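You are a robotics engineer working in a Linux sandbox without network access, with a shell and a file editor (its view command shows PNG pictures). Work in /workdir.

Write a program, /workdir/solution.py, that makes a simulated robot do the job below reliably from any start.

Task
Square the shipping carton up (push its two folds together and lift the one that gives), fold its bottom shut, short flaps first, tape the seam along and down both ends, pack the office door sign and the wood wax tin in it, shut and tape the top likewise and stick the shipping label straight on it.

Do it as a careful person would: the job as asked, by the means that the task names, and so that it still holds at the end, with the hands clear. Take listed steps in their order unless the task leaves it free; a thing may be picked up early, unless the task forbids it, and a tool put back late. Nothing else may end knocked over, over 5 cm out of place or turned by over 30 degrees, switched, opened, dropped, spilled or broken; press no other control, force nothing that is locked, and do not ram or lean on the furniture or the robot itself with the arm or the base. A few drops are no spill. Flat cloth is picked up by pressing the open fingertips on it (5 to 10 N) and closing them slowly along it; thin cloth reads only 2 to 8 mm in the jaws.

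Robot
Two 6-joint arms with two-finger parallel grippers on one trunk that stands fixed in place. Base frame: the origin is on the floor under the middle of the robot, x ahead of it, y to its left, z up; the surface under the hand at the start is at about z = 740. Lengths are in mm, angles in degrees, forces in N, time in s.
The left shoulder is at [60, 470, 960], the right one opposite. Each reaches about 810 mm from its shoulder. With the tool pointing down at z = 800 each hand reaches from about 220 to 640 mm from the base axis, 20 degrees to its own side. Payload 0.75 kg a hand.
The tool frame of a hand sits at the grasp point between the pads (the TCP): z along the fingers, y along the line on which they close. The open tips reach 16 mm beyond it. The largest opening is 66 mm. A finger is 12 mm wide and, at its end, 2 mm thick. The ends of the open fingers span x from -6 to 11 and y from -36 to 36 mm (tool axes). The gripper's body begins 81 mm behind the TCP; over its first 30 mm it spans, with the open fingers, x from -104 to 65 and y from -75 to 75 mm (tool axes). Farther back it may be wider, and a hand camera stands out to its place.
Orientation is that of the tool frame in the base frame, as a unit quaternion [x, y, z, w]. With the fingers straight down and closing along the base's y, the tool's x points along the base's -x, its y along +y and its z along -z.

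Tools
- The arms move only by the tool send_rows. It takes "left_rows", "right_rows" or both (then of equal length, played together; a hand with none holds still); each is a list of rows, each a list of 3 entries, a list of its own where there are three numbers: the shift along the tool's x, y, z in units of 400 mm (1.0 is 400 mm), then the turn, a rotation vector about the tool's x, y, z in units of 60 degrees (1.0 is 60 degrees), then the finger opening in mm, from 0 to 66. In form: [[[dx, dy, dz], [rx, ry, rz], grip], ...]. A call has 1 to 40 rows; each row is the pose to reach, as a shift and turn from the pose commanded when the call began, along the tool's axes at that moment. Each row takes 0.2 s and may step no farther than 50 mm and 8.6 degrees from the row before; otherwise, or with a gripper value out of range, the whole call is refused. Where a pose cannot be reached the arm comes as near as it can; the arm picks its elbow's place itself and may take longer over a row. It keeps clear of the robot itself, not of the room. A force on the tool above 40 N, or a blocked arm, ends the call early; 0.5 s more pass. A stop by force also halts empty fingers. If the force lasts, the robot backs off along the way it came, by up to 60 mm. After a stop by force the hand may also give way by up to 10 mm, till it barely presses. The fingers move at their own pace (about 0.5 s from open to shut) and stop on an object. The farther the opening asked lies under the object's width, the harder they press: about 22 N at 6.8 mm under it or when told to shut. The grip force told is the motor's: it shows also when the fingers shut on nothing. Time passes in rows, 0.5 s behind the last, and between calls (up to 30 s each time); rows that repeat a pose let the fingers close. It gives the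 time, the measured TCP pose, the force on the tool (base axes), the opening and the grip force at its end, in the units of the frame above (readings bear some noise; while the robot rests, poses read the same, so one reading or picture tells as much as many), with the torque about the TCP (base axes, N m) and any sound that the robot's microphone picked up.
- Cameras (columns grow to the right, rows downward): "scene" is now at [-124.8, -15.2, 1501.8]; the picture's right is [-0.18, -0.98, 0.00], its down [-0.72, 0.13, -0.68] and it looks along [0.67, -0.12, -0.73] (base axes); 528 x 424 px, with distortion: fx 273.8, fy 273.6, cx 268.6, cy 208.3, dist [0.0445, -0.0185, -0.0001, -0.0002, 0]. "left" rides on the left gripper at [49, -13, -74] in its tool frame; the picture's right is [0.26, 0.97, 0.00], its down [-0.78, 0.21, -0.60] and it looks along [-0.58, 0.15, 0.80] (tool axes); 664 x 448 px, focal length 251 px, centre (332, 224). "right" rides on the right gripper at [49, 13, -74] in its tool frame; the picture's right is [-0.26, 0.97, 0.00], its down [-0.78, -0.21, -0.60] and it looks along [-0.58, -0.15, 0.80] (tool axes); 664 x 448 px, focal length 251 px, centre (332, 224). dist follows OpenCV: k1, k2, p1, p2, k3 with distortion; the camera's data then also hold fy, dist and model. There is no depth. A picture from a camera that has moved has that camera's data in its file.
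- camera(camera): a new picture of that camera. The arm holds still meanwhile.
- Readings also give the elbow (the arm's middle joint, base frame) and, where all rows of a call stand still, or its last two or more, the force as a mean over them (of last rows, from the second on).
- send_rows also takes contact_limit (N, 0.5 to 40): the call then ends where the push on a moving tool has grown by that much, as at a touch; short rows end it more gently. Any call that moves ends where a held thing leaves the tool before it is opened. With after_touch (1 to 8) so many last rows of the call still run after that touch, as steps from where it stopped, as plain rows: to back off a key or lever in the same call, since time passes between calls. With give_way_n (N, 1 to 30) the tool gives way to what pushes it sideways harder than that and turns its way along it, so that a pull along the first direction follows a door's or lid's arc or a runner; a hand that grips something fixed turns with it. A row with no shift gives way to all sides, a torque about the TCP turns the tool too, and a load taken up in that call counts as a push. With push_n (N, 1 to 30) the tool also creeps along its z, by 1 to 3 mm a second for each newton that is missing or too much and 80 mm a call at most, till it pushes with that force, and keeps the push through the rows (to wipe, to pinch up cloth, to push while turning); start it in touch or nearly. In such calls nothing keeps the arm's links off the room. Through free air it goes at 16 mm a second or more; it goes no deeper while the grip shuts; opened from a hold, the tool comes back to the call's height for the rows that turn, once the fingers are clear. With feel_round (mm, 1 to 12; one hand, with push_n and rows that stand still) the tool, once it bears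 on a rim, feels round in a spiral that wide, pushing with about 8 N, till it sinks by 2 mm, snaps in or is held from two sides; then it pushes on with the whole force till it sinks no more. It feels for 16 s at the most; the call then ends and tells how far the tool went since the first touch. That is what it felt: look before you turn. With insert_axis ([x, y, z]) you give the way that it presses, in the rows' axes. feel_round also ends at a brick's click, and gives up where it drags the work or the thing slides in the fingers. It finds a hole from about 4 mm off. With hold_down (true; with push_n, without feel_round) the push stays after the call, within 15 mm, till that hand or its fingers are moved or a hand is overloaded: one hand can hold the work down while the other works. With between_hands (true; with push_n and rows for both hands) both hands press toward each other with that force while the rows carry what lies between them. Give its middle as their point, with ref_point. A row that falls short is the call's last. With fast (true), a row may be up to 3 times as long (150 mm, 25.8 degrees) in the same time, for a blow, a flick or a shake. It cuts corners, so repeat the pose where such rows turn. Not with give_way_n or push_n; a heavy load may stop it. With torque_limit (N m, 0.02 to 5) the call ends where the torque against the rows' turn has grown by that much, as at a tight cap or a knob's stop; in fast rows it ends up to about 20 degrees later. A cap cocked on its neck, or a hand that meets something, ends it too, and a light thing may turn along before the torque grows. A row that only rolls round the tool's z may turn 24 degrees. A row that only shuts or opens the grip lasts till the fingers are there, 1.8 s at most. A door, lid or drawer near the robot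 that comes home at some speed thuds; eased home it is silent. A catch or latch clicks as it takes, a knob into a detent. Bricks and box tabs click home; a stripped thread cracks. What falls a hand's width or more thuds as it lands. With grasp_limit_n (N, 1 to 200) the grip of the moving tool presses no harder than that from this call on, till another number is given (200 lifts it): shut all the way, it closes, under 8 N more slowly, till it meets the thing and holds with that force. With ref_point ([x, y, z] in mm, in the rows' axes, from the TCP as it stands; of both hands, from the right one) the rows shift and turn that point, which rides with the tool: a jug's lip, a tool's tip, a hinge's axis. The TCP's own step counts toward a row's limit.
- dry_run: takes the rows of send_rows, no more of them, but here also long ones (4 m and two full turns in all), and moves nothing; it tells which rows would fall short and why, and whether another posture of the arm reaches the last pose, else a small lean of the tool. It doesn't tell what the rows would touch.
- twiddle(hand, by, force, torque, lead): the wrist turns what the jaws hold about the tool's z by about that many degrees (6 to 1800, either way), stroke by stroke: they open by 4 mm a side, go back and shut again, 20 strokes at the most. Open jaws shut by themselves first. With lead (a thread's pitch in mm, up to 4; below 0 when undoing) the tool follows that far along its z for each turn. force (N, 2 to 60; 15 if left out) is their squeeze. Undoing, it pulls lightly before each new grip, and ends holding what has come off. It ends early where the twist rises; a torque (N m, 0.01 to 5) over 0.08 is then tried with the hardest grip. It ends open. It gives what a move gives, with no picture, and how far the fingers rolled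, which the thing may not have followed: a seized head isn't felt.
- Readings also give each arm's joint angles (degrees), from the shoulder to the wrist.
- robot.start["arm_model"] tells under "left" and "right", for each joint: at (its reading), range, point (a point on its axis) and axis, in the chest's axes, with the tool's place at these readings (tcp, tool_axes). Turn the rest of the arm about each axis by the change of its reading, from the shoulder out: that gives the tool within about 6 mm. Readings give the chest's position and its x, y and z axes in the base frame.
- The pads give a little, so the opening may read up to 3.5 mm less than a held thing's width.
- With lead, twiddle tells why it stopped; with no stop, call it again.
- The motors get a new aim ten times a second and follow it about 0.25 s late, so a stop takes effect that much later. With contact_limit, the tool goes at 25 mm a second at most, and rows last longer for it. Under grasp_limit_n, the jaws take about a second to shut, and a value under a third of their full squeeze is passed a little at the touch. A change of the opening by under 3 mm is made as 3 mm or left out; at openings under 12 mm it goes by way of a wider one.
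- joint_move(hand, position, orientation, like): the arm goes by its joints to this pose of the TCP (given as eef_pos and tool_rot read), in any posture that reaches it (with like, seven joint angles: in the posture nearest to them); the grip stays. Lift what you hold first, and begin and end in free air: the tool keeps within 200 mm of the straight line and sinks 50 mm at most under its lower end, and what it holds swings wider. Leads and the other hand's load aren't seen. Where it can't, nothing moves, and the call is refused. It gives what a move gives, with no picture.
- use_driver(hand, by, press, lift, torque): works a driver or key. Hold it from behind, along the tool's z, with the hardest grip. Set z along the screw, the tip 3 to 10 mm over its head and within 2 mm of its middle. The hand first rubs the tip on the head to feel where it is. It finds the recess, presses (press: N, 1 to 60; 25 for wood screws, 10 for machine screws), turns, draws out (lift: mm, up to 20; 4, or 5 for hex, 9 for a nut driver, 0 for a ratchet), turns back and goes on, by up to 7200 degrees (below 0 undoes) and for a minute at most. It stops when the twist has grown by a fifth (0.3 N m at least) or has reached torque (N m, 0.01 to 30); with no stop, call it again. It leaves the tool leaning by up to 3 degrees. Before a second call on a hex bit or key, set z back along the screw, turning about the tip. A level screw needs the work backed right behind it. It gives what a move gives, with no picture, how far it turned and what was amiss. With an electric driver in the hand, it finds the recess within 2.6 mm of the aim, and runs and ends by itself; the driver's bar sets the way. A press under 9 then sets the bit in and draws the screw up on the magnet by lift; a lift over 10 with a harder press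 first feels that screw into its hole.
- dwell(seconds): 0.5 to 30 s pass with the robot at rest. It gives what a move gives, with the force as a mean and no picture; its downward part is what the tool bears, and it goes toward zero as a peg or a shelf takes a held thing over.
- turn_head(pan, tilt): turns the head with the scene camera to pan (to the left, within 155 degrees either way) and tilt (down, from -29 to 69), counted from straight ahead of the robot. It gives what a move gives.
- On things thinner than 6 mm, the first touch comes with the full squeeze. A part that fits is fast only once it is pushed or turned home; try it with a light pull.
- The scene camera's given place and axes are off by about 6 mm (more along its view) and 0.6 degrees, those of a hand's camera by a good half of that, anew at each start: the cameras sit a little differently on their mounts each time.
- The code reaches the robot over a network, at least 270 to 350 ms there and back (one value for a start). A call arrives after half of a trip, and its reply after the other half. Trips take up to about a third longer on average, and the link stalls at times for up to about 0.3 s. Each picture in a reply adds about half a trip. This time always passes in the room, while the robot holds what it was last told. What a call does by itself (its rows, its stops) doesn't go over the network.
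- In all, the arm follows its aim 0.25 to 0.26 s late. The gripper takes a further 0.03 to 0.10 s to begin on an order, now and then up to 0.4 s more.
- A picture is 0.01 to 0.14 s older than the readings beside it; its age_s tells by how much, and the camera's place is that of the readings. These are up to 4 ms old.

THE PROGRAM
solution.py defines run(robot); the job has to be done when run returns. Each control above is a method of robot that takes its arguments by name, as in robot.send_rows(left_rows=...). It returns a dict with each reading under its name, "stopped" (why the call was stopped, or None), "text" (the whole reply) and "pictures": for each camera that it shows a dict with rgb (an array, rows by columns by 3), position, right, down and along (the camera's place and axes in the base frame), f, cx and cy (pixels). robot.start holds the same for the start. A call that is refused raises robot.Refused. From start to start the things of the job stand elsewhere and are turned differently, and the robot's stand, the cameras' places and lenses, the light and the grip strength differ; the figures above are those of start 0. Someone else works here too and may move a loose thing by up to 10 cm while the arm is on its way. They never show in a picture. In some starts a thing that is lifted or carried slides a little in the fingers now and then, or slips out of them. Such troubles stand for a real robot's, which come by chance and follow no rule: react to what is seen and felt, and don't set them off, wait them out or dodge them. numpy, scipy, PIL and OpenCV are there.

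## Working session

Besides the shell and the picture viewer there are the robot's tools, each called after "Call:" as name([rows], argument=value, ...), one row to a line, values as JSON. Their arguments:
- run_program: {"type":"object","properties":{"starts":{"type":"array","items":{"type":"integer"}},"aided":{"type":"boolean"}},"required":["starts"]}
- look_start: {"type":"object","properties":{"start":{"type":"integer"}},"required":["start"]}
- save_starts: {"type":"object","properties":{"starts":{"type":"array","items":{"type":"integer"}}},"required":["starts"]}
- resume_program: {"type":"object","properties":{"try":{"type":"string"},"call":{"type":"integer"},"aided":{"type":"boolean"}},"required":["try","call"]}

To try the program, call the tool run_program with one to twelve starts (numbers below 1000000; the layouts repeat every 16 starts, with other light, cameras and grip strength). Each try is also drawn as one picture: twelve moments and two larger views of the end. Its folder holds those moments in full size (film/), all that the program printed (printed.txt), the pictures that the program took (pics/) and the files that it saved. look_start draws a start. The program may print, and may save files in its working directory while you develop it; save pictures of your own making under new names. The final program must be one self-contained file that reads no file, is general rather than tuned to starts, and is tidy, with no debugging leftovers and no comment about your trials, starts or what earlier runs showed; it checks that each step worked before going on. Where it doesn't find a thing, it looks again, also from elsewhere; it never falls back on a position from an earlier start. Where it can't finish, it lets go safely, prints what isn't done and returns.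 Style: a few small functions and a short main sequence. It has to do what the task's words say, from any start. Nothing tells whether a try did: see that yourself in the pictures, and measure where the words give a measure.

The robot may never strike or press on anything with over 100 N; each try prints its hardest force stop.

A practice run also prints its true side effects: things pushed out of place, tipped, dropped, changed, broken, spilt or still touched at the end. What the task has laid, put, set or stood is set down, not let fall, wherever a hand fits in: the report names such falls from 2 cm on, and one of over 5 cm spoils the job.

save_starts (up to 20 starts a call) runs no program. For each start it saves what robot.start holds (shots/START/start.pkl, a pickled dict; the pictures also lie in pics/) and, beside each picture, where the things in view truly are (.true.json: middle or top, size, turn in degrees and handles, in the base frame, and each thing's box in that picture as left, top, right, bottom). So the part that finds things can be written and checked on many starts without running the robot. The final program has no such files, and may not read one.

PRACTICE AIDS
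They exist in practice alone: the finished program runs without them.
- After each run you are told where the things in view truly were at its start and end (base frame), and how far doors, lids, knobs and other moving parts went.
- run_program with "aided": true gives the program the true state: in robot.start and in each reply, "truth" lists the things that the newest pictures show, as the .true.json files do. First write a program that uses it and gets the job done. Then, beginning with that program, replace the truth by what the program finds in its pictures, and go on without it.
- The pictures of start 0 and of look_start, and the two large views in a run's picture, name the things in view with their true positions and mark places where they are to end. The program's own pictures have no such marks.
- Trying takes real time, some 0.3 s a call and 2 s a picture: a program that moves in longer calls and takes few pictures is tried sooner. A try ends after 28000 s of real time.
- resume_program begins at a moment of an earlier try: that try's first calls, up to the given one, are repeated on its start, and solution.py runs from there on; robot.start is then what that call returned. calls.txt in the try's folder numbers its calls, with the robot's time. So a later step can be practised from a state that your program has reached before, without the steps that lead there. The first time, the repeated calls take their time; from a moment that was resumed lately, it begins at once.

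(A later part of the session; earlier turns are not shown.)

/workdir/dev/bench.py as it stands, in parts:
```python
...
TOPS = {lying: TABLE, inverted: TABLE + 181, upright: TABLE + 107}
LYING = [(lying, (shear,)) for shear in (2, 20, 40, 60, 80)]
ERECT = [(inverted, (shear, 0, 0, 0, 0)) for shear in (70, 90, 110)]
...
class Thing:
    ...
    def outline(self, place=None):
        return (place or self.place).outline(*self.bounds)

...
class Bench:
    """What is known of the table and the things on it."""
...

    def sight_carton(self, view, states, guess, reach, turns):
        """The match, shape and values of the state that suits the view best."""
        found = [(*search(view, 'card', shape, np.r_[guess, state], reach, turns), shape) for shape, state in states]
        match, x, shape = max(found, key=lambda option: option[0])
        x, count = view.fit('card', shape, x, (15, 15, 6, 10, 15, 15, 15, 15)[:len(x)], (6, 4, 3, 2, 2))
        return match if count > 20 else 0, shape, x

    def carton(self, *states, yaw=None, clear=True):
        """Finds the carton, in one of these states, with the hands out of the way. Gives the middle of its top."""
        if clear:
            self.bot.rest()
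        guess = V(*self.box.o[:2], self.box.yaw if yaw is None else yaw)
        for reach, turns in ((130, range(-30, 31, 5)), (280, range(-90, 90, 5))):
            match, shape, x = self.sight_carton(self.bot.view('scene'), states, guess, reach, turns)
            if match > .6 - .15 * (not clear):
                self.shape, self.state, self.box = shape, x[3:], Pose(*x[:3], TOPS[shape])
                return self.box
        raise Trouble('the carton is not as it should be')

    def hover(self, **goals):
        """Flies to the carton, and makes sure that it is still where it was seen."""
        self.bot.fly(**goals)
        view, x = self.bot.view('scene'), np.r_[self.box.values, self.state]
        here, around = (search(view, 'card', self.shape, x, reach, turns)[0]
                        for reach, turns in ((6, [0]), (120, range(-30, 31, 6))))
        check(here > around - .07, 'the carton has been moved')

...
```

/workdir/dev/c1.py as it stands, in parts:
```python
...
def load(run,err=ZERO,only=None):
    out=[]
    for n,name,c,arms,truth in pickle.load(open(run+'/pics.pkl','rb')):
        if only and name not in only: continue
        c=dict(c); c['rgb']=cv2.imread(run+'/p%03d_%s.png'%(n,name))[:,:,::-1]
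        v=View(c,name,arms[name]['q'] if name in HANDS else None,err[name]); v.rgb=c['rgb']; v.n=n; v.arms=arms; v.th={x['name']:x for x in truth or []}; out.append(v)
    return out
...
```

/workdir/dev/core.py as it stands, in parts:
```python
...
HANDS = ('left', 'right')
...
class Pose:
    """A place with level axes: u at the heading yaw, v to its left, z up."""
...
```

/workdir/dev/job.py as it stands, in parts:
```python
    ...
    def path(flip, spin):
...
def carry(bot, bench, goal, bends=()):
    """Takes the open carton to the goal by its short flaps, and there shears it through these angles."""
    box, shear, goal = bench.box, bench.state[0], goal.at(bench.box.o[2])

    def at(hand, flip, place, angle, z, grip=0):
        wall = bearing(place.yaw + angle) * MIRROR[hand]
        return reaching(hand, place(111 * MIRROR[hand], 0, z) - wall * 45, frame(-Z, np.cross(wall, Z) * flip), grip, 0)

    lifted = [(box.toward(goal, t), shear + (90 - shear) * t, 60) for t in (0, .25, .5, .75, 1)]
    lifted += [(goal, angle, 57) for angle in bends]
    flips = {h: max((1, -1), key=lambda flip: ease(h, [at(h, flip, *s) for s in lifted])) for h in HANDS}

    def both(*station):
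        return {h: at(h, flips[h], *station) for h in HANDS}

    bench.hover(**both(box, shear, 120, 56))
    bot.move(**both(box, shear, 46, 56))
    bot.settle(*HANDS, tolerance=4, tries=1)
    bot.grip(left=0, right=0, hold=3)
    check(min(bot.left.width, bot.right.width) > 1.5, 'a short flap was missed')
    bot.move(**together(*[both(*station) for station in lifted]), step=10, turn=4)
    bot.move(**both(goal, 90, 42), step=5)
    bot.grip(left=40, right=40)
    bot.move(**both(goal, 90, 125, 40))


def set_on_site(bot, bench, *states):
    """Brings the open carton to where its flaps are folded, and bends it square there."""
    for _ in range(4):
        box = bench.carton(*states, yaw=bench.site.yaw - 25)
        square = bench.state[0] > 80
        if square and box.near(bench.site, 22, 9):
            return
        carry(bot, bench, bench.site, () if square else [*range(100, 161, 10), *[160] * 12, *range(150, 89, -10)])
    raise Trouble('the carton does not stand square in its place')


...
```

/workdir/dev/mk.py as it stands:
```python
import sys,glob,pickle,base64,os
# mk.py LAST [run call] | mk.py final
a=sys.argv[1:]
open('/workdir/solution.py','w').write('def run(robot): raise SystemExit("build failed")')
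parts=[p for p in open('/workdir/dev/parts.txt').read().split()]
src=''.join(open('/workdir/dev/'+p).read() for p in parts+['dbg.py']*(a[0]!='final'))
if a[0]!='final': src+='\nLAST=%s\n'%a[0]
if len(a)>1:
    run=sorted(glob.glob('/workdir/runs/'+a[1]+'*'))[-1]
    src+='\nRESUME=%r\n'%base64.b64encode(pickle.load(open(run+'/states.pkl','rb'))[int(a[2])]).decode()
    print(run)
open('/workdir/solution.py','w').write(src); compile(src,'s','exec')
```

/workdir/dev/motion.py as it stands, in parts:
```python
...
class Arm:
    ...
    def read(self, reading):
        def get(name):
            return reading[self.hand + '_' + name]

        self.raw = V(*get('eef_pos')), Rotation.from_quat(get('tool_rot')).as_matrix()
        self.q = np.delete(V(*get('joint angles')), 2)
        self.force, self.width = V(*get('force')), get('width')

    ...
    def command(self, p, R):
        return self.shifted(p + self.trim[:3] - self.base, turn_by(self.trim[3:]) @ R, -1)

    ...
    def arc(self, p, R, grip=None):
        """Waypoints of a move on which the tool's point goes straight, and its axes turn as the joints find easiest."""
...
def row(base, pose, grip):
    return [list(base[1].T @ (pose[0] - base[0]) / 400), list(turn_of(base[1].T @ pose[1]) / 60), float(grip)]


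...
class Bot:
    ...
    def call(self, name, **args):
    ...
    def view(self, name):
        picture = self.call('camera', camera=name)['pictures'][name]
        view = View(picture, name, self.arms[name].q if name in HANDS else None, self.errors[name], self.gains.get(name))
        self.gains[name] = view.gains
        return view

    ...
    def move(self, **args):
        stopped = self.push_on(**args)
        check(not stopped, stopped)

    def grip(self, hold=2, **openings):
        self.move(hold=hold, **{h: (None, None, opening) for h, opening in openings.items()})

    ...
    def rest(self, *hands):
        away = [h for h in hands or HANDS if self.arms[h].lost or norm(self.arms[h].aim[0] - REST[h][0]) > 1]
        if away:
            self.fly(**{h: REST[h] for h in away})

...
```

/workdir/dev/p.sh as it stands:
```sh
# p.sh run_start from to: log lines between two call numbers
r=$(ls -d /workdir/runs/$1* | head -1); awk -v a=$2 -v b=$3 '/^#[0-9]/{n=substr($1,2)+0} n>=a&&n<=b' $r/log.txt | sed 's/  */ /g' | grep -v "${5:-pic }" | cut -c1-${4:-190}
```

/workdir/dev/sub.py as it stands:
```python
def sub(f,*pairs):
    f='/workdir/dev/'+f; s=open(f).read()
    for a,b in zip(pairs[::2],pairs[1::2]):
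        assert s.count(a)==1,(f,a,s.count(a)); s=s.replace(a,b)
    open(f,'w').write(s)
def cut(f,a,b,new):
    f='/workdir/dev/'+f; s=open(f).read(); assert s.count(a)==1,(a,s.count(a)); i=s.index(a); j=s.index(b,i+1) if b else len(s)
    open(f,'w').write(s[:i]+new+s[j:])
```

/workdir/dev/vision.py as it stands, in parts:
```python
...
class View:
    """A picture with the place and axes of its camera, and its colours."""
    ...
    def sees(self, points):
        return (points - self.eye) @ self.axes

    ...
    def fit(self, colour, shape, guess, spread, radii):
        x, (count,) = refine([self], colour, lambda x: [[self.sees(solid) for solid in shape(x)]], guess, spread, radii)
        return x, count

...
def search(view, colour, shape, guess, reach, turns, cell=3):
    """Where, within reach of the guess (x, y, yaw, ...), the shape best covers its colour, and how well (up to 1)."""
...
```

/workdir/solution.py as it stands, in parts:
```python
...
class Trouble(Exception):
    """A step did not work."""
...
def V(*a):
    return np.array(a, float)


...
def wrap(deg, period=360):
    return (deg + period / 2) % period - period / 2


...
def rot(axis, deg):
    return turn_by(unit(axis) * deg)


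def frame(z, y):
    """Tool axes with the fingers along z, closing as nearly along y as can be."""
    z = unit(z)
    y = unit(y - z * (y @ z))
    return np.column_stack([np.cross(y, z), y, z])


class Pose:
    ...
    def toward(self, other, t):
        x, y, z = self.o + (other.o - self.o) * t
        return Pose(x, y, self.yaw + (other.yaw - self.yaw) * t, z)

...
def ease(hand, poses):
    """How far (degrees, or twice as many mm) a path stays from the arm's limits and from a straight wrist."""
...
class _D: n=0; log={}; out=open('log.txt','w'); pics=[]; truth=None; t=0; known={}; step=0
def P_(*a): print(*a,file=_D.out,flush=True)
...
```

```bash
cd /workdir; cat dev/c1.py | head -40; cat dev/vt.py; cat dev/sub.py; cat dev/fk.sh; python3 -c "
import json
L=json.load(open('dev/layouts.json'))
for k,v in (L.items() if isinstance(L,dict) else enumerate(L)): print(k,v)
" | cut -c1-220
```

```text
from vt import *
ZERO={'scene':np.zeros(6),'left':np.zeros(15),'right':np.zeros(15)}
def load(run,err=ZERO,only=None):
    out=[]
    for n,name,c,arms,truth in pickle.load(open(run+'/pics.pkl','rb')):
        if only and name not in only: continue
        c=dict(c); c['rgb']=cv2.imread(run+'/p%03d_%s.png'%(n,name))[:,:,::-1]
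        v=View(c,name,arms[name]['q'] if name in HANDS else None,err[name]); v.rgb=c['rgb']; v.n=n; v.arms=arms; v.th={x['name']:x for x in truth or []}; out.append(v)
    return out
def calib(run):
    vs=load(run)[:18]; m,flat=search(vs[0],'card',flat_carton,V(450,-120,-90),260,range(-60,61,4))
    err,cnt=solve_errors(vs,flat); return err,cnt
if __name__=='__main__':
  for run in sys.argv[1:]:
    err,cnt=calib(run); print(run,cnt); [print('  ',k,e) for k,e in err.items()]
    pickle.dump(err,open('/tmp/err%s.pkl'%run.split('start')[1],'wb'))
    v=load(run,err,['scene'])[0]
    tp=lambda n,o=0:V(*v.th[n]['centre'][:2],v.th[n]['yaw']+o) if n in v.th else None
    for name,col,shape,guess,reach,turns,true,per in (('flat','card',flat_carton,(450,-120,-90),260,range(-60,61,4),tflat_(v.th),360),('sign','wood',sign_shape,(420,150,0),260,range(0,180,6),tp('office door sign'),180),('tin','lid',tin_shape,(420,150,0),260,[0],tp('wood wax tin'),1),
        ('gun','gun',gun_shape,(480,-520,10),200,range(-50,51,4),tp('red tape gun'),360),('label','paper',label_shape,(580,130,0),140,range(-60,61,5),tp('shipping label',90),360)):
        m,x=search(v,col,shape,V(*guess),reach,turns)
        x,n=refine([v],col,lambda x:[[v.sees(s) for s in shape(x)]],x,(15,15,8),(4,3,2,2))
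        if true is not None: e=x-true; e[2]=wrap(e[2],per); print('    ',name,'%.2f'%m,e,n)
import sys,glob,json,pickle,os,time; sys.path.insert(0,'/workdir/dev')
exec(''.join(open('/workdir/dev/'+p).read() for p in ['core.py','vision.py']))
np.set_printoptions(precision=1,suppress=True,linewidth=170)
def draw(view,rgb,solids,colour,s=4,radius=3,im=None):
    S=[view.sees(q) for q in solids]; w,n=view.outline(S); P=view.pixels(w@np.vstack(S)); e=view.edges(S,colour,radius)[2]
    if not len(P): return np.zeros((10,10,3),np.uint8)
    a=np.clip(P.min(0)-10,0,V(*rgb.shape[1::-1])-20).astype(int); b=np.clip(P.max(0)+10,a+10,rgb.shape[1::-1]).astype(int)
    s=s/max(b-a) if s>20 else s
    im=cv2.resize(np.ascontiguousarray(rgb[a[1]:b[1],a[0]:b[0],::-1]),None,fx=s,fy=s,interpolation=cv2.INTER_CUBIC)
    for pts,col in((P,(0,255,0)),(e,(255,0,255))):
        for p in pts: cv2.circle(im,tuple(((p-a+.5)*s-.5).round().astype(int).tolist()),1 if col[0]==0 else 0,col,-1)
    return im
def mont(ims,cols,f='/tmp/m.png'):
    h=max(i.shape[0] for i in ims); w=max(i.shape[1] for i in ims); W=np.zeros((h*((len(ims)+cols-1)//cols),w*cols,3),np.uint8)
    for k,i in enumerate(ims): W[k//cols*h:k//cols*h+i.shape[0],k%cols*w:k%cols*w+i.shape[1]]=i
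    cv2.imwrite(f,W)
def truths(d):
    th={}
    for f in glob.glob(d+'/pics/000*.true.json'):
        for x in json.load(open(f))['things']: th[x['name']]=x
    return th
def tflat_(th):
    c=th['shipping carton inside']; return V(*(V(*c['top'])+bearing(c['yaw']+90)*45)[:2],c['yaw'])
def sub(f,*pairs):
    f='/workdir/dev/'+f; s=open(f).read()
    for a,b in zip(pairs[::2],pairs[1::2]):
        assert s.count(a)==1,(f,a,s.count(a)); s=s.replace(a,b)
    open(f,'w').write(s)
def cut(f,a,b,new):
    f='/workdir/dev/'+f; s=open(f).read(); assert s.count(a)==1,(a,s.count(a)); i=s.index(a); j=s.index(b,i+1) if b else len(s)
    open(f,'w').write(s[:i]+new+s[j:])
cd /workdir/dev; (python3 fake.py 0 1 2 3 4 5 6 7 > /tmp/f1 2>&1 & python3 fake.py 8 9 10 11 12 13 14 15 > /tmp/f2 2>&1; wait); cat /tmp/f1 /tmp/f2 | sed "s/'//g; s/  */ /g; s/: //g" | paste -sd' ' | sed 's/ \([0-9]* edge\)/\n\1/g' | cut -c1-330
0 [236.0, [[359.0, 60.0, 87.0], [353.0, 209.0, 32.0], [443.0, -514.0, 5.0], [562.0, 62.0, 14.0], [500.97114317029974, -161.5, -120.0]]]
1 [244.0, [[424.0, 276.0, -89.0], [318.0, 128.0, 43.0], [460.0, -479.0, 17.0], [603.0, 140.0, -10.0], [394.93832906395585, -138.64488196906754, -87.0]]]
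2 [226.0, [[345.0, 70.0, 39.0], [294.0, 224.0, 10.0], [450.0, -567.0, 7.0], [480.0, 108.0, -13.0], [355.46666218300805, -152.35314297038656, -75.0]]]
3 [274.0, [[368.0, 7.0, 87.0], [475.0, -27.0, -56.0], [492.0, -563.0, 14.0], [505.0, 170.0, -12.0], [494.4459753267812, -209.9604490731896, -81.0]]]
4 [236.0, [[396.0, 79.0, 88.0], [425.0, 205.0, 71.0], [495.0, -493.0, 17.0], [539.0, 96.0, -16.0], [395.8903822616921, -148.86095868151438, -86.0]]]
5 [272.0, [[423.0, 37.0, -43.0], [500.0, 220.0, -74.0], [465.0, -586.0, 0.0], [585.0, 96.0, -7.0], [499.1732232551449, -171.41359520805548, -79.0]]]
6 [320.0, [[460.0, -29.0, -26.0], [385.0, 156.0, -89.0], [534.0, -641.0, 24.0], [550.0, 151.0, -25.0], [546.7975432332819, -247.90576474687262, -108.0]]]
7 [234.0, [[330.0, 81.0, 8.0], [567.0, 235.0, -64.0], [477.0, -532.0, 20.0], [536.0, 91.0, 6.0], [387.93832906395585, -161.64488196906754, -87.0]]]
8 [288.0, [[406.0, 142.0, -7.0], [423.0, 258.0, -49.0], [525.0, -460.0, -5.0], [599.0, 179.0, -27.0], [400.7975432332819, -87.09423525312737, -72.0]]]
9 [226.0, [[335.0, 72.0, 10.0], [390.0, 204.0, 66.0], [476.0, -457.0, 11.0], [545.0, 128.0, 21.0], [416.0337140183366, -99.84327328747685, -73.0]]]
10 [298.0, [[439.0, 135.0, 1.0], [360.0, 17.0, -78.0], [552.0, -541.0, 15.0], [595.0, 135.0, -36.0], [501.4604839123025, -148.70476638965462, -128.0]]]
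11 [230.0, [[393.0, 158.0, -7.0], [447.0, 309.0, 81.0], [477.0, -451.0, 30.0], [560.0, 192.0, 10.0], [456.1732232551449, -56.41359520805548, -79.0]]]
12 [232.0, [[384.0, 41.0, -4.0], [342.0, 157.0, -52.0], [439.0, -516.0, 10.0], [520.0, 160.0, 0.0], [420.0, -105.0, -90.0]]]
13 [328.0, [[474.0, 88.0, 19.0], [444.0, 184.0, -67.0], [549.0, -580.0, 0.0], [640.0, 133.0, -18.0], [469.46666218300805, -146.35314297038656, -75.0]]]
14 [222.0, [[349.0, 54.0, -11.0], [335.0, -47.0, 79.0], [456.0, -607.0, 8.0], [535.0, 46.0, -27.0], [492.8466529153356, -235.12279744547394, -103.0]]]
15 [224.0, [[339.0, 63.0, -7.0], [290.0, 171.0, 12.0], [372.0, -580.0, 20.0], [505.0, 130.0, -12.0], [343.31634888554936, -142.18583200498813, -80.0]]]
```

```bash
cd /workdir; sh dev/p.sh 064_start13 92 124 175; sh dev/p.sh 064_start3 96 112 175
```

```text
 CARTON lying 0.87 [446 -97 -74 2] [87 76 63 61 57 47 49 48] err [2 -2 -1] C[443 -97 742] y-73 t0
#93 192s square_up L[381 31 833] e[-3 4 -10] F[-3 4 0] w0 R[499 -388 835] e[-4 -3 -8] F[-4 0 0] w14 C[443 -97 742] y-73 t0 lw=2
#95 194s square_up L[382 29 773] e[-1 2 -6] F[0 0 2] w0 R[503 -388 774] e[-1 -2 -4] F[1 0 1] w14 C[443 -97 742] y-73 t0 lw=2
#96 195s square_up L[382 28 772] e[-2 2 -6] F[0 0 1] w0 R[502 -385 774] e[-2 0 -4] F[1 0 -1] w14 C[443 -97 742] y-73 t0 lw=2
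#97 198s touch_table L[382 28 753] e[-1 1 5] F[2 -2 1] w0 STOP row 2 (left hand): the force on the tool changed by as much C[443 -97 742] y-73 t0 lw=2
#98 200s touch_table R[502 -386 759] e[-1 -1 3] F[0 0 1] w14 STOP row 2 (right hand): the force on the tool changed by as muc C[443 -97 742] y-73 t0 lw=2
#99 203s square_up L[395 10 753] e[3 14 8] F[-11 21 16] w0 R[499 -370 760] e[12 -40 4] F[5 -14 4] w13 C[446 -98 742] y-74 t0 lw=2
#100 206s square_up R[499 -368 782] e[12 -38 -1] F[7 -12 -2] w12 C[447 -99 742] y-74 t0 lw=10
#101 209s square_up R[497 -365 817] e[6 -24 -3] F[2 -7 -1] w13 C[447 -100 750] y-74 t4 lw=14
#102 213s square_up L[394 12 751] e[5 4 6] F[1 0 2] w0 R[476 -285 892] e[5 -12 -1] F[1 -4 1] w14 C[450 -99 742] y-75 t0 lw=66
#103 216s square_up R[459 -227 904] e[3 -7 -1] F[1 -2 1] w14 C[450 -99 743] y-75 t1 lw=90
#104 218s square_up R[457 -218 903] e[1 3 -2] F[-1 0 12] w15 C[450 -99 743] y-75 t1 lw=95
#105 224s square_up L[333 195 974] e[0 -5 9] F[2 -2 0] w0 C[450 -99 742] y-75 t0 lw=94
#106 230s square_up R[431 -130 861] e[1 -1 -10] F[-4 -3 6] w14 C[446 -103 742] y-74 t0 lw=135
#107 237s square_up R[479 -304 955] e[-2 1 -27] F[0 1 -3] w14 C[462 -185 771] y-73 t11 lw=81
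#110 243s carton L[238 431 1062] e[-2 1 -8] F[0 1 -2] w0 R[230 -490 1068] e[0 0 -2] F[1 1 1] w14 C[460 -176 742] y-72 t0
 CARTON lying 0.81 [462 -178 -72 76] [76 75 76 81 80 77 77 77] err [3 -1 0] C[460 -176 742] y-72 t0
#112 250s stand_up R[296 -288 999] e[-1 0 -4] F[-1 2 0] w60 C[460 -176 742] y-72 t0 lw=76
#113 252s stand_up R[302 -267 992] e[-1 0 -4] F[2 2 0] w60 C[460 -176 742] y-72 t0 lw=76
#115 254s stand_up R[318 -261 912] e[-2 0 -2] F[0 0 1] w60 C[460 -176 742] y-72 t0 lw=76
#116 255s stand_up R[359 -250 887] e[-5 -2 -6] F[-2 0 2] w60 C[460 -176 742] y-72 t0 lw=76
#117 257s stand_up R[365 -250 902] e[1 -2 1] F[-2 -3 5] w7 Bbf=-8 C[462 -170 742] y-73 t0 fbf=1 lw=73
#118 263s stand_up R[448 -194 1027] e[2 1 -18] F[5 3 1] w2 Bbf=-2 C[415 -51 892] y-151 t85 fbf=1 ftf=1 lw=73
#119 267s stand_up R[338 -149 985] e[2 -3 -9] F[0 -1 3] w2 Bbf=-3 C[481 -51 891] y139 t100 fbf=1 ftf=1 lw=73
#120 269s stand_up R[345 -138 987] e[0 -2 -4] F[-2 -3 2] w2 Bbf=4 Btf=2 C[481 -50 885] y139 t97 fbf=1 ftf=1 lw=73
#121 271s stand_up R[345 -138 987] e[0 -2 -4] F[2 3 1] w40 Btf=2 C[488 -40 868] y140 t91 fbf=1 ftf=1 lw=73
#122 273s stand_up R[345 -138 1048] e[-1 -2 -13] F[-2 -2 -3] w40 Btf=2 C[484 -39 866] y142 t90 fbf=1 ftf=1 lw=73
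#123 277s carton R[230 -490 1068] e[0 0 -2] F[0 0 1] w40 C[484 -39 866] y142 t90
 CARTON inverted 0.71 [427 -84 -39 72 -4 0 2 1] [62 64 63 62 68 71 68 65] err [5 0 -1] C[484 -39 866] y142 t90
=== 4 square it up #124 277s
#96 208s square_up L[304 24 773] e[-4 1 -6] F[0 1 2] w0 R[327 -405 777] e[-2 1 -1] F[0 0 2] w14 C[340 -116 742] y-87 t0 lw=2
#97 209s square_up L[304 23 773] e[-3 0 -6] F[0 -1 -1] w0 C[340 -116 742] y-87 t0 lw=2
#98 211s touch_table L[304 22 751] e[-3 0 5] F[1 0 -1] w0 STOP row 2 (left hand): the force on the tool changed by as much C[340 -116 742] y-87 t0 lw=2
#99 213s touch_table R[326 -406 759] e[-3 1 -1] F[0 0 4] w14 STOP row 2 (right hand): the force on the tool changed by as muc C[340 -116 742] y-87 t0 lw=2
#100 217s square_up L[312 9 751] e[3 -2 5] F[-2 5 8] w0 R[332 -384 760] e[1 0 0] F[0 -1 2] w13 STOP row 13 (left hand): the force on the tool passed its limit C[344 -110 744] 
#101 220s square_up R[331 -385 784] e[0 -1 -3] F[2 0 -3] w14 C[339 -111 749] y-86 t4 lw=3
#102 223s square_up R[334 -369 816] e[4 -15 -4] F[2 -10 -1] w13 C[342 -107 742] y-85 t0 lw=24
#103 227s square_up L[324 11 750] e[16 8 5] F[-2 11 5] w0 R[332 -292 894] e[5 -9 1] F[0 -8 12] w14 C[349 -111 743] y-86 t0 lw=69
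#104 230s square_up R[326 -232 905] e[2 -3 0] F[-2 -3 6] w15 C[349 -112 744] y-86 t1 lw=93
#105 232s square_up R[327 -227 904] e[3 2 -1] F[-2 -3 13] w15 C[349 -113 743] y-86 t1 lw=95
#106 239s square_up L[299 199 966] e[1 -3 2] F[1 -2 -1] w0 C[348 -113 742] y-86 t0 lw=95
#107 244s square_up R[320 -135 864] e[1 -1 -7] F[0 0 4] w15 C[346 -114 743] y-85 t1 ftf=1 lw=134
#108 252s square_up R[324 -314 967] e[-4 3 -16] F[0 1 -2] w14 C[325 -178 742] y-73 t0 ftf=1 lw=71
#111 257s carton L[239 431 1062] e[-1 1 -8] F[0 2 -2] w0 R[228 -489 1065] e[-2 1 -5] F[-1 0 -1] w14 C[325 -178 742] y-73 t0
 CARTON lying 0.86 [327 -176 -72 71] [77 77 77 86 82 72 76 72] err [2 2 1] C[325 -178 742] y-73 t0
```

```bash
cd /workdir; sh dev/p.sh 064_start2 90 120 175; sh dev/p.sh 064_start0 96 112 175;  sh dev/p.sh 064_start15 84 98 175
```

```text
#90 179s square_up L[306 -50 768] e[0 8 -10] F[-2 4 1] w0 R[283 -487 776] e[0 1 -2] F[1 -1 1] w14 C[320 -194 742] y-93 t0 lw=2
#91 180s square_up L[308 -59 774] e[1 0 -5] F[-3 4 1] w0 C[320 -194 742] y-93 t0 lw=2
#92 182s touch_table L[308 -59 754] e[1 -1 9] F[1 0 0] w0 STOP row 2 (left hand): the force on the tool changed by as much C[320 -194 742] y-93 t0 lw=2
#93 184s touch_table R[281 -485 759] e[-2 2 0] F[2 -1 0] w14 STOP row 2 (right hand): the force on the tool changed by as muc C[320 -194 742] y-93 t0 lw=2
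#94 188s square_up L[312 -73 753] e[0 -9 8] F[-2 5 6] w0 R[292 -467 759] e[1 0 0] F[1 -1 4] w12 STOP row 13 (left hand): the force on the tool passed its limit C[324 -190 744]
#95 190s square_up R[292 -468 783] e[1 -1 -4] F[2 -1 -3] w14 C[323 -192 750] y-92 t3 lw=2
#96 194s square_up R[296 -449 816] e[2 -13 -3] F[-1 -11 1] w13 C[328 -186 743] y-92 t1 lw=25
#97 195s square_up L[323 -69 753] e[1 -9 9] F[0 0 2] w0 R[296 -446 828] e[0 1 0] F[-2 -2 1] w14 STOP row 4 (left hand): the force on the tool passed its limit a C[331 -188 745
#98 202s square_up R[304 -317 905] e[3 -5 1] F[-2 -8 10] w14 C[336 -188 745] y-94 t1 lw=91
#99 204s square_up R[305 -316 905] e[4 -4 2] F[-4 -7 12] w14 C[336 -188 744] y-94 t1 lw=91
#100 211s square_up L[332 129 970] e[-1 -10 6] F[2 -3 -1] w0 C[335 -188 742] y-94 t0 lw=91
#101 216s square_up R[309 -217 869] e[2 0 -1] F[-1 -1 4] w14 C[331 -188 742] y-93 t0 lw=130
#102 223s square_up R[293 -396 973] e[-3 3 -9] F[0 0 -2] w14 C[304 -253 742] y-87 t0 lw=66
#105 229s carton L[239 428 1069] e[-1 -2 -1] F[0 0 1] w0 R[230 -488 1064] e[0 2 -6] F[0 1 -3] w14 C[304 -253 742] y-87 t0 lw=66
 CARTON lying 0.85 [309 -255 -87 66] [80 80 82 85 75 69 71 69] err [4 -2 0] C[304 -253 742] y-87 t0 lw=66
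#107 235s stand_up R[196 -431 1040] e[0 0 -1] F[0 0 2] w60 C[304 -253 742] y-87 t0 lw=66
#108 239s stand_up R[160 -371 1011] e[-1 1 -1] F[1 1 1] w60 C[304 -253 742] y-87 t0 lw=66
#109 242s stand_up R[132 -324 988] e[-1 0 0] F[-1 1 1] w60 C[304 -253 742] y-87 t0 lw=66
 ! right hand out of reach, approached as far as the arm can: row 2 (row 2: the arm would meet the robot's body; short by 28.0 mm and 0.0 degrees)
#111 244s stand_up R[137 -321 962] e[-14 2 56] F[-2 0 3] w60 C[304 -253 742] y-87 t0 lw=66
 ! right hand out of reach, approached as far as the arm can: row 1 (row 1: the arm would meet the robot's body; short by 13.0 mm and 1.0 degrees)
#112 245s stand_up R[137 -321 961] e[-14 1 56] F[-1 0 2] w60 C[304 -253 742] y-87 t0 lw=66
 ! right hand out of reach, approached as far as the arm can: row 1 (row 1: the arm would meet the robot's body; short by 14.0 mm and 1.0 degrees)
#113 246s stand_up R[137 -321 961] e[-14 1 56] F[0 0 1] w60 C[304 -253 742] y-87 t0 lw=66
 ! right hand out of reach, approached as far as the arm can: row 1 (row 1: the arm would meet the robot's body; short by 9.0 mm and 0.0 degrees)
#114 248s stand_up R[137 -321 961] e[-59 -1 77] F[0 1 1] w60 C[304 -253 742] y-87 t0 lw=66
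#115 249s stand_up R[139 -324 967] e[-57 -4 75] F[0 0 -1] w0 C[304 -253 742] y-87 t0 lw=66
*** TROUBLE the flap was missed
#116 251s back_off L[238 430 1070] e[-2 0 0] F[0 0 1] w30 C[304 -253 742] y-87 t0 lw=66
#117 252s back_off L[230 430 1098] e[1 0 0] F[1 0 1] w30 C[304 -253 742] y-87 t0 lw=66
#118 254s back_off R[139 -323 968] e[-57 -3 75] F[0 -1 0] w30 C[304 -253 742] y-87 t0 lw=66
#119 257s back_off R[115 -322 1100] e[-55 -1 70] F[-1 -1 -2] w30 C[304 -253 742] y-87 t0 lw=66
#96 197s square_up L[319 106 777] e[1 3 -2] F[1 -1 2] w0 R[280 -323 777] e[-1 2 -1] F[0 0 1] w14 lw=2
#97 199s touch_table L[317 106 753] e[0 3 -1] F[1 -2 1] w0 STOP row 2 (left hand): the force on the tool changed by as much lw=2
#98 201s touch_table R[277 -324 759] e[-4 1 0] F[0 0 4] w13 STOP row 2 (right hand): the force on the tool changed by as muc lw=2
#99 203s square_up L[317 97 754] e[0 0 -1] F[0 -1 -2] w0 R[278 -313 759] e[0 0 0] F[2 1 -2] w13 STOP row 6 (right hand): the force on the tool passed its limit lw=2
#100 206s square_up R[278 -319 786] e[0 -6 -1] F[3 1 -2] w14 lw=2
#101 209s square_up R[278 -292 814] e[-3 -9 -5] F[0 0 -3] w14 lw=2
#102 213s square_up L[317 82 757] e[1 -2 4] F[0 -1 0] w0 R[286 -222 885] e[-1 -9 -6] F[-2 -1 -1] w14 lw=2
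#103 217s square_up R[291 -169 899] e[-1 -11 -5] F[-2 -2 0] w14 lw=2
#104 219s square_up R[294 -161 872] e[3 -3 -32] F[0 0 2] w14 lw=2
#105 225s square_up L[327 283 966] e[-6 0 -6] F[1 0 -2] w0 lw=2
#106 230s square_up R[301 -71 830] e[1 -8 -40] F[-2 -4 2] w14 lw=2
#107 238s square_up R[279 -249 939] e[-5 -4 -42] F[0 1 -3] w14 lw=2
#110 244s carton L[240 430 1068] e[0 0 -2] F[2 0 2] w0 R[228 -489 1064] e[-2 1 -6] F[1 1 -2] w14 
 CARTON lying 0.88 [329 -44 -94 2] [88 76 66 57 55 47 44 47] 
#112 250s square_up L[309 101 838] e[-4 7 -5] F[-2 3 1] w0 R[279 -334 839] e[-5 0 -5] F[-2 0 2] w14 lw=2
#84 154s carton R[229 -488 1063] e[-1 2 -7] F[0 -1 -2] w66 C[323 -120 742] y-79 t0
 CARTON lying 0.88 [319 -117 -79 2] [88 73 63 59 56 46 45 47] err [-5 4 0] C[323 -120 742] y-79 t0
#86 159s drag R[330 -198 829] e[-3 -7 -7] F[-1 -3 1] w66 C[323 -120 742] y-79 t0 lw=2
#88 162s drag R[331 -196 769] e[4 1 12] F[-5 -7 31] w64 C[323 -120 742] y-79 t0 lw=2
#89 163s drag R[330 -194 770] e[1 0 0] F[0 -1 3] w65 STOP row 5 (right hand): the force on the tool passed its limit C[324 -118 742] y-79 t0 lw=2
*** TROUBLE stopped in row 5 (right hand): the force on the tool passed its limit at 43 N (the readings are from after the stop); the commanded pose is now the measured one
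#90 165s back_off L[240 427 1067] e[0 -3 -3] F[0 -1 2] w66 C[324 -119 742] y-79 t0 lw=2
#91 166s back_off L[230 427 1098] e[0 -3 0] F[1 -1 2] w66 C[324 -119 742] y-79 t0 lw=2
#92 168s back_off R[329 -194 770] e[0 0 0] F[-1 0 0] w66 C[324 -119 742] y-79 t0 lw=2
#93 172s back_off R[327 -194 1019] e[-2 -1 -11] F[-1 -1 -1] w66 C[323 -120 742] y-79 t0 lw=2
#96 178s withdraw L[239 429 1069] e[-1 -1 -1] F[1 -1 2] w66 R[230 -488 1070] e[0 2 0] F[2 1 2] w66 C[323 -120 742] y-79 t0
 CARTON lying 0.88 [319 -116 -79 2] [88 75 63 60 57 50 53 54] err [-4 4 0] C[323 -120 742] y-79 t0
#98 182s drag R[329 -196 829] e[-5 -6 -7] F[-2 -3 0] w66 C[323 -120 742] y-79 t0 lw=2
```

```bash
cd /workdir; for s in 0 2 3 6 8 10 15; do echo "## $s"; awk '/^=== 3/{f=1} /touch_table/{f=0} f' runs/064_start$s/log.txt | grep -E "CARTON|drag" | sed 's/  */ /g; s/\[8[0-9] [0-9 ]*\]//; s/ lw=2//' | cut -c1-110 | head -13; done
```

```text
## 0
 CARTON lying 0.93 [495 -171 -121 1] [93 77 58 48 45 50 48 49] 
#87 176s drag R[449 -241 826] e[-8 -6 -10] F[-4 -3 1] w66
#89 180s drag R[453 -238 767] e[5 2 14] F[-8 -4 27] w64
#90 184s drag R[329 -110 767] e[26 -5 14] F[3 -7 22] w65
#91 186s drag R[315 -115 817] e[-5 -10 -19] F[1 -1 -2] w66
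 CARTON lying 0.70 [331 -35 -95 2] [70 59 57 40 10 26 26 25] 
## 2
 CARTON lying 0.92 [360 -154 -75 2] [92 75 60 55 51 45 44 45] err [5 -2 0] C[355 -152 742] y-75 t0
#81 160s drag R[373 -236 829] e[-6 -10 -7] F[-2 -1 0] w66 C[355 -152 742] y-75 t0
#83 164s drag R[377 -231 769] e[5 1 13] F[-5 -7 28] w65 C[355 -152 742] y-75 t0
#84 166s drag R[324 -272 770] e[24 13 13] F[11 7 24] w66 C[327 -189 743] y-93 t0
#85 168s drag R[308 -280 824] e[-5 -5 -12] F[0 -2 -2] w66 C[320 -194 742] y-93 t0
 CARTON lying 0.83 [324 -196 -93 2]  err [4 -2 0] C[320 -194 742] y-93 t0
## 3
 CARTON lying 0.92 [496 -207 -81 2] [92 75 55 45 44 31 35 38] err [2 3 0] C[494 -210 742] y-81 t0
#87 187s drag R[503 -286 829] e[-6 -5 -7] F[-4 -1 0] w65 C[494 -210 742] y-81 t0
#89 190s drag R[504 -286 769] e[6 -1 18] F[-7 -4 26] w65 C[494 -210 742] y-81 t0
#90 194s drag R[358 -193 770] e[33 -7 15] F[12 -5 32] w66 C[359 -117 742] y-87 t0
#91 197s drag R[335 -193 820] e[-5 -8 -16] F[0 1 -2] w65 C[340 -116 742] y-87 t0
 CARTON lying 0.75 [339 -113 -87 3] [75 62 46 30 17 19 20 21] err [-2 3 0] C[340 -116 742] y-87 t0
## 6
 CARTON lying 0.93 [543 -249 -108 1] [93 75 55 47 44 30 30 29] err [-3 -2 0] C[546 -248 742] y-108 t0
#86 185s drag R[514 -325 828] e[-6 -4 -8] F[-3 -2 1] w66 C[546 -248 742] y-108 t0
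#88 188s drag R[516 -324 769] e[6 0 17] F[-7 -4 28] w65 C[546 -248 742] y-108 t0
#89 192s drag R[409 -262 768] e[25 -8 14] F[10 -3 23] w66 C[421 -183 742] y-93 t0
#90 194s drag R[392 -260 821] e[-8 -5 -15] F[0 -1 -2] w66 C[410 -182 742] y-92 t0
 CARTON lying 0.82 [404 -180 -92 2]  err [-6 1 0] C[410 -182 742] y-92 t0
## 8
 CARTON lying 0.90 [405 -91 -72 2] [90 75 66 63 59 47 46 47] err [4 -4 0] C[401 -87 742] y-72 t0
#84 164s drag R[423 -168 828] e[-5 -6 -8] F[-4 -3 0] w66 C[401 -87 742] y-72 t0
#86 167s drag R[425 -166 770] e[5 4 18] F[-6 -7 32] w65 C[401 -87 742] y-72 t0
#87 170s drag R[379 -162 770] e[34 -4 19] F[14 0 26] w66 C[378 -81 742] y-85 t0
#88 173s drag R[358 -162 818] e[-5 -7 -18] F[0 -1 -1] w66 C[365 -82 742] y-86 t0
 CARTON lying 0.86 [368 -85 -86 3]  err [2 -3 0] C[365 -82 742] y-86 t0
#91 182s drag R[370 -166 828] e[-4 -6 -8] F[-3 -2 1] w66 C[365 -82 742] y-86 t0
#93 185s drag R[371 -164 770] e[5 3 16] F[-4 -8 33] w64 C[365 -82 742] y-86 t0
#94 187s drag R[366 -163 770] e[20 -7 17] F[0 -12 34] w64 C[365 -81 742] y-86 t0
#95 189s drag R[358 -163 819] e[-6 -9 -17] F[0 0 -2] w66 C[362 -82 742] y-85 t0
 CARTON lying 0.86 [365 -85 -86 3]  err [2 -4 -1] C[362 -82 742] y-85 t0
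#98 198s drag R[366 -166 828] e[-5 -6 -8] F[-2 -2 1] w66 C[362 -82 742] y-85 t0
#100 202s drag R[367 -163 770] e[3 4 15] F[-7 -8 32] w65 C[363 -82 742] y-85 t0
## 10
 CARTON lying 0.90 [506 -147 -128 2] [90 74 58 51 47 20 19 19] 
#86 180s drag R[457 -213 825] e[-4 -7 -11] F[-4 -4 1] w66
#88 183s drag R[459 -210 770] e[7 2 18] F[-7 -6 28] w64
#89 188s drag R[395 -156 770] e[37 -11 18] F[9 -6 25] w66
#90 190s drag R[371 -153 817] e[-6 -8 -19] F[-1 0 -2] w66
 CARTON lying 0.86 [411 -80 -106 2]  
#93 199s drag R[389 -159 828] e[-2 -7 -8] F[-3 -3 0] w66
#95 203s drag R[389 -156 770] e[6 3 16] F[-7 -8 27] w65
#96 206s drag R[384 -151 770] e[26 -6 18] F[5 -3 28] w66
#97 209s drag R[372 -154 817] e[-5 -9 -19] F[-1 0 -3] w66
 CARTON lying 0.85 [397 -77 -102 3]  
#100 218s drag R[380 -160 827] e[-2 -9 -9] F[-3 -3 0] w66
#102 221s drag R[381 -154 770] e[7 4 16] F[-7 -7 32] w64
## 15
 CARTON lying 0.91 [338 -139 -80 2] [91 76 63 59 55 47 48 49] err [-5 4 0] C[342 -142 742] y-80 t0
#79 143s drag R[347 -218 831] e[-4 -5 -5] F[-2 -3 0] w66 C[342 -142 742] y-80 t0
#81 146s drag R[348 -216 769] e[4 3 12] F[-5 -5 33] w64 C[342 -142 742] y-80 t0
#82 148s drag R[332 -192 769] e[19 -8 13] F[4 -9 25] w65 C[329 -119 742] y-79 t0
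#83 150s drag R[321 -192 823] e[-6 -7 -13] F[0 0 -3] w66 C[323 -120 742] y-79 t0
 CARTON lying 0.88 [319 -117 -79 2]  err [-5 4 0] C[323 -120 742] y-79 t0
#86 159s drag R[330 -198 829] e[-3 -7 -7] F[-1 -3 1] w66 C[323 -120 742] y-79 t0
#88 162s drag R[331 -196 769] e[4 1 12] F[-5 -7 31] w64 C[323 -120 742] y-79 t0
#89 163s drag R[330 -194 770] e[1 0 0] F[0 -1 3] w65 STOP row 5 (right hand): the force on the tool passed its
 CARTON lying 0.88 [319 -116 -79 2]  err [-4 4 0] C[323 -120 742] y-79 t0
#98 182s drag R[329 -196 829] e[-5 -6 -7] F[-2 -3 0] w66 C[323 -120 742] y-79 t0
#100 185s drag R[331 -193 769] e[4 3 12] F[-4 -6 31] w65 C[323 -120 742] y-79 t0
#101 188s drag R[327 -192 769] e[15 -6 13] F[0 -11 33] w63 C[323 -119 742] y-79 t0
```

```bash
cd /workdir/dev; cat > ld.py <<'E'
import sys,glob,json,pickle,os,time; sys.path.insert(0,'/workdir/dev')
exec(''.join(open('/workdir/dev/'+p).read() for p in open('/workdir/dev/parts.txt').read().split()))
exec('def draw'+open('/workdir/dev/vt.py').read().split('def draw')[1])
np.set_printoptions(precision=1,suppress=True,linewidth=170)
def load(run,only=None,ns=None,steps=None):
    run=sorted(glob.glob('/workdir/runs/'+run))[-1] if '/' not in run else run
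    out=[]
    for n,name,c,arms,truth,x in pickle.load(open(run+'/pics.pkl','rb')):
        if only and name not in only or ns and n not in ns or steps and x['step'] not in steps: continue
        c=dict(c); c['rgb']=cv2.imread(run+'/p%03d_%s.png'%(n,name))[:,:,::-1]
        v=View(c,name,arms[name]['q'] if name in HANDS else None,x['errors'][name],x['gains']); v.rgb=c['rgb']; v.n=n; v.arms=arms; v.th={t['name']:t for t in truth or []}; v.x=x; v.run=run
        b=x['bench']['box']; v.box=b and Pose(*b); out.append(v)
    return out
E
cat > t1.py <<'E'
from ld import *
import re
for run in sorted(glob.glob('/workdir/runs/064*')):
    log=open(run+'/log.txt').read()
    ns=[int(m.group(1)) for m in re.finditer(r'#(\d+) pic scene\n   CARTON (lying 0.\d+ \[\S+ \S+ \S+ [3-9]\d|inverted)',log)]
    for v in load(run,ns=ns[:3] or [-1]):
        t0=time.time(); o=[]
        for states in (LYING,ERECT):
            found=[(*search(v,'card',shape,np.r_[v.box.values,state],280,range(-90,90,6),4),shape) for shape,state in states]
            m,x,shape=max(found,key=lambda o:o[0])
            x,count=v.fit('card',shape,x,(15,15,6,10,15,15,15,15)[:len(x)],(6,4,3,2,2))
            n=len(v.outline([v.sees(s) for s in shape(x)])[0])
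            o.append('%s %.2f %.2f %d/%d %s'%(shape.__name__,m,search(v,'card',shape,x,3,[0])[0],count,n,x[:4].round()))
        c=v.th.get('shipping carton',{})
        print(run[-7:],v.n,' | '.join(o),c.get('tilt'),c.get('yaw'),'%.1fs'%(time.time()-t0))
E
python3 t1.py
```

```text
_start0 255 lying 0.85 0.89 99/134 [324. -89. -71.  73.] | inverted 0.76 0.82 48/135 [ 275. -107.  -72.   91.] 0 -71.0 0.8s
_start0 268 lying 0.66 0.69 39/130 [446. -95. -22.  -3.] | inverted 0.80 0.85 109/154 [355. -87. -41.  72.] 90 140.0 0.8s
_start0 269 lying 0.66 0.69 37/130 [444. -94. -22.  -2.] | inverted 0.82 0.85 110/154 [355. -87. -41.  73.] 90 140.0 0.9s
start10 204 lying 0.83 0.87 114/158 [ 333. -137.  -71.   71.] | inverted 0.72 0.72 48/175 [ 261. -142.  -73.   91.] 0 -71.0 0.8s
start10 218 lying 0.66 0.69 27/109 [466. -99. -22.   6.] | inverted 0.71 0.84 100/148 [366. -89. -41.  73.] 90 139.0 0.9s
start10 219 lying 0.66 0.69 28/109 [467. -99. -22.   6.] | inverted 0.81 0.84 100/149 [366. -90. -41.  73.] 90 139.0 0.9s
start13 111 lying 0.78 0.83 59/113 [ 462. -178.  -72.   76.] | inverted 0.74 0.78 26/114 [ 433. -179.  -94.  111.] 0 -72.0 0.9s
start13 124 lying 0.71 0.74 21/103 [527. -89. -20.  20.] | inverted 0.69 0.62 37/146 [ 428.  -68. -161.  105.] 90 142.0 0.9s
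start13 125 lying 0.71 0.74 23/103 [522. -87. -20.  21.] | inverted 0.78 0.81 74/132 [426. -84. -39.  72.] 90 142.0 0.9s
start15 216 lying 0.83 0.90 82/128 [ 331. -110.  -82.   73.] | inverted 0.76 0.82 44/126 [ 276. -118.  -84.   94.] 0 -82.0 0.8s
start15 229 lying 0.66 0.67 27/122 [426. -88. -22.  21.] | inverted 0.79 0.85 103/147 [347. -87. -41.  73.] 90 140.0 0.8s
start15 230 lying 0.66 0.68 26/122 [426. -88. -22.  21.] | inverted 0.82 0.85 107/148 [347. -87. -41.  73.] 90 140.0 0.8s
_start2 106 lying 0.83 0.84 83/131 [ 309. -255.  -87.   66.] | inverted 0.69 0.74 40/138 [ 243. -260.  -88.   92.] 0 -87.0 0.8s
_start2 124 lying 0.82 0.84 82/131 [ 310. -255.  -88.   66.] | inverted 0.69 0.70 30/141 [ 253. -268.  -88.  110.] 0 -87.0 0.8s
_start2 142 lying 0.82 0.84 83/131 [ 309. -255.  -87.   66.] | inverted 0.69 0.74 39/135 [ 244. -260.  -88.   92.] 0 -87.0 0.8s
_start3 112 lying 0.85 0.87 78/123 [ 327. -176.  -72.   71.] | inverted 0.74 0.74 41/142 [ 268. -165.  -72.   90.] 0 -73.0 0.8s
_start3 125 lying 0.66 0.67 23/114 [ 503. -109.   -8.   68.] | inverted 0.65 0.62 32/130 [ 365.  -77. -158.  109.] 90 138.0 0.8s
_start3 126 lying 0.66 0.69 26/104 [439. -92. -24.  19.] | inverted 0.78 0.82 88/133 [374. -95. -42.  74.] 90 138.0 0.8s
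_start6 111 lying 0.85 0.88 75/115 [ 399. -235.  -91.   69.] | inverted 0.79 0.83 46/123 [ 314. -236.  -91.   92.] 0 -91.0 0.8s
_start6 123 lying 0.69 0.72 31/100 [502. -99. -21.   2.] | inverted 0.67 0.66 29/135 [ 399.  -94. -172.  119.] 90 139.0 0.8s
_start6 132 lying 0.66 0.69 16/89 [612.  -8. -12.   3.] | inverted 0.71 0.85 73/118 [444. -16.  -5.  67.] 90 175.0 0.9s
```

```bash
cd /workdir/dev; cat > e.py <<'E'
from sub import sub,cut
cut('bench.py','    def sight_carton(','    def hover(','''    def sight_carton(self, view, states, guess, reach, turns):
        """The share of its outline that the view bears out, the shape and the values of the best of these states."""
        def best(shape, place, reach):
            found = [search(view, 'card', shape, V(*place[:2], guess[2], *state), reach, turns, 4)
                     for other, state in states if other is shape]
            return max(found, key=lambda option: option[0])[1]

        def fitted(shape):
            x = best(shape, best(shape, guess, reach), 48)
            x, count = view.fit('card', shape, x, (15, 15, 6, 10, 15, 15, 15, 15)[:len(x)], (6, 4, 3, 2, 2))
            return count / max(len(view.outline([view.sees(solid) for solid in shape(x)])[0]), 1), shape, x

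        return max(map(fitted, dict(states)), key=lambda option: option[0])

    def carton(self, *states, clear=True):
        """Finds the carton, in one of these states, with the hands out of the way. Gives the middle of its top."""
        if clear:
            self.bot.rest()
        for reach, turns in ((130, range(-40, 41, 5)), (280, range(-90, 90, 5))):
            share, shape, x = self.sight_carton(self.bot.view('scene'), states, self.box.values, reach, turns)
            if share > (.42 if clear else .2):
                self.shape, self.state, self.box = shape, x[3:], Pose(*x[:3], TOPS[shape])
                return self.box
        raise Trouble('the carton is not as it should be')

''')
sub('motion.py','''    def grip(self, hold=2''','''    def can_follow(self, hand, path):
        """Whether the arm can fly to these waypoints and go through them without meeting the robot's body."""
        arm = self.arms[hand]
        rows = [row(arm.sent, arm.command(p, R), arm.grip) for p, R, *_ in (arm.arc(*path[0])[::2] + path)[-40:]]
        return 'short by' not in self.call('dry_run', **{hand + '_rows': rows})['text']

    def grip(self, hold=2''')
sub('job.py','''        box = bench.carton(*states, yaw=bench.site.yaw - 25)
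''','''        box = bench.carton(*states)
        box = bench.box = Pose(*box.o[:2], bench.site.yaw - 25 + wrap(box.yaw - bench.site.yaw + 25, 180), box.o[2])
''','''    bot.move(**both(goal, 90, 125, 40))
''','''    bot.move(**both(goal, 90, 125, 40))
    bench.box = goal
''')
E
python3 e.py; cat > /tmp/exp.py <<'E'

def run(robot):
    bot=Bot(robot); bench=_D.bench=Bench(bot); bot.rest(); goal=Pose(340,-90,-41); first=True
    for pitch in (25,40):
      for yaw in (-100,-85,-70):
        P_('pitch',pitch,'yaw',yaw)
        for x in (290,310,330,350,370):
            o=[]
            for y in (-330,-280,-230,-180,-130,-80):
                tube=Pose(x,y,yaw); shift,rise=25,70
                def path(flip, spin):
                    def at(t, up=0, back=0, grip=0):
                        axes = rot(Z, tube.yaw + spin * t) @ rot(X, -90 * min(1, t / .65))
                        centre = tube.toward(goal, t)(0, 0, np.interp(t, (0, .2, .55, .8, 1), (rise + 2, 150, 172, 150, 140)))
                        p = centre + axes @ (V(shift, -50, rise) + rot(X, -np.interp(t, (0, .1), (8, 15))) @ V(0, -66, 0))
                        z = axes @ rot(X, -np.interp(t, (0, .2), (pitch, 15))) @ Y
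                        return p + Z * up - z * back, frame(z, np.cross(axes[:, 0], z) * flip), grip
                    return [at(0, 70, 70, 60), at(0, -4, 50, 60), at(0, -4, 0, 60), at(0, 4)] + [at(t / 15) for t in range(1, 16)]
                turn = wrap(goal.yaw - tube.yaw, 180)
                opts=sorted(((ease(h,path(f,s)),h,f,s) for h in HANDS for f in (1,-1) for s in (turn,turn-180,turn+180)),reverse=True)
                r=''
                for e,h,f,s in opts[:3]:
                    if e<-5: break
                    ok=bot.can_follow(h,path(f,s)); r+='%s%d%s'%(h[0],e,'+' if ok else '-')
                    if ok: break
                o.append(r.ljust(14))
            P_('>>',x,' '.join(o))
E
python3 mk.py 5; cat /tmp/exp.py >> ../solution.py
```

```text
(no output)
```

Call:
run_program(starts=[0])

```text
start 0: the program ran to its end; ended at 77 s after 193 calls; force stops 0; side effects: none; picture: runs/065_start0/film.png
truly, at the start (base frame, mm): office door sign middle [359.0, 60.0, 752.0], turned -93.0 degrees; shipping carton inside top [462.0, -139.0, 818.0], turned -120.0 degrees; wood wax tin middle [353.0, 209.0, 753.0], turned -148.0 degrees; shipping label middle [562.0, 62.0, 815.0], turned -76.0 degrees; shipping carton back bottom flap middle [349.0, -246.0, 751.0], turned to 0.0 degrees (shut 90.0, open 0.0); shipping carton back wall middle [425.0, -291.0, 751.0], turned to 178.0 degrees (shut 90.0, open 0.0); shipping carton front bottom flap middle [424.0, -117.0, 742.0], turned to 0.0 degrees (shut 90.0, open 0.0); shipping carton left bottom flap middle [445.0, -88.0, 748.0], turned to 0.0 degrees (shut 90.0, open 0.0); shipping carton back top flap middle [502.0, -336.0, 751.0], turned to 0.0 degrees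 (shut 90.0, open 0.0); shipping carton left wall middle [519.0, -131.0, 748.0], turned to 2.0 degrees (shut 90.0, open 0.0); label feeder middle [587.0, 68.0, 777.0], turned -76.0 degrees; shipping carton front top flap middle [578.0, -206.0, 742.0], turned to 0.0 degrees (shut 90.0, open 0.0); shipping carton left top flap middle [592.0, -174.0, 748.0], turned to 0.0 degrees (shut 90.0, open 0.0); red tape gun middle [443.0, -514.0, 769.0], turned 5.0 degrees; leaflet middle [779.0, -286.0, 873.0], turned -99.0 degrees
truly, at the end (base frame, mm): office door sign middle [359.0, 60.0, 752.0], turned -93.0 degrees; shipping carton inside top [462.0, -139.0, 818.0], turned -120.0 degrees; wood wax tin middle [353.0, 209.0, 753.0], turned -148.0 degrees; shipping label middle [562.0, 62.0, 815.0], turned -76.0 degrees; red tape gun middle [443.0, -514.0, 769.0], turned 5.0 degrees; shipping carton right bottom flap middle [334.0, -279.0, 744.0], turned to -0.0 degrees (shut 90.0, open 0.0); shipping carton right wall middle [408.0, -322.0, 744.0], turned to 2.0 degrees (shut 90.0, open 0.0); shipping carton back bottom flap middle [349.0, -246.0, 751.0], turned to 0.0 degrees (shut 90.0, open 0.0); shipping carton back wall middle [425.0, -291.0, 751.0], turned to 178.0 degrees (shut 90.0, open 0.0); shipping carton right top flap middle [481.0, -364.0, 744.0], turned to -0.0 degrees (shut 90.0, open 0.0); shipping carton back top flap middle [502.0, -336.0, 751.0], turned to 0.0 degrees (shut 90.0, open 0.0)
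truly, parts that move: shipping carton back bottom flap turns from 90 (shut) to 0 (open) degrees: 0 at the start, 0 to 0 on the way, 0 at the end; shipping carton back wall turns from 90 (shut) to 0 (open) degrees: 178 at the start, 178 to 178 on the way, 178 at the end; shipping carton front bottom flap turns from 90 (shut) to 0 (open) degrees: 0 at the start, 0 to 0 on the way, 0 at the end; shipping carton left bottom flap turns from 90 (shut) to 0 (open) degrees: 0 at the start, 0 to 0 on the way, 0 at the end; shipping carton back top flap turns from 90 (shut) to 0 (open) degrees: 0 at the start, 0 to 0 on the way, 0 at the end; shipping carton left wall turns from 90 (shut) to 0 (open) degrees: 2 at the start, 2 to 2 on the way, 2 at the end; shipping carton front top flap turns from 90 (shut) to 0 (open) degrees: 0 at the start, 0 to 0 on the way, 0 at the end; shipping carton left top flap turns from 90 (shut) to 0 (open) degrees: 0 at the start, 0 to 0 on the way, 0 at the end
```

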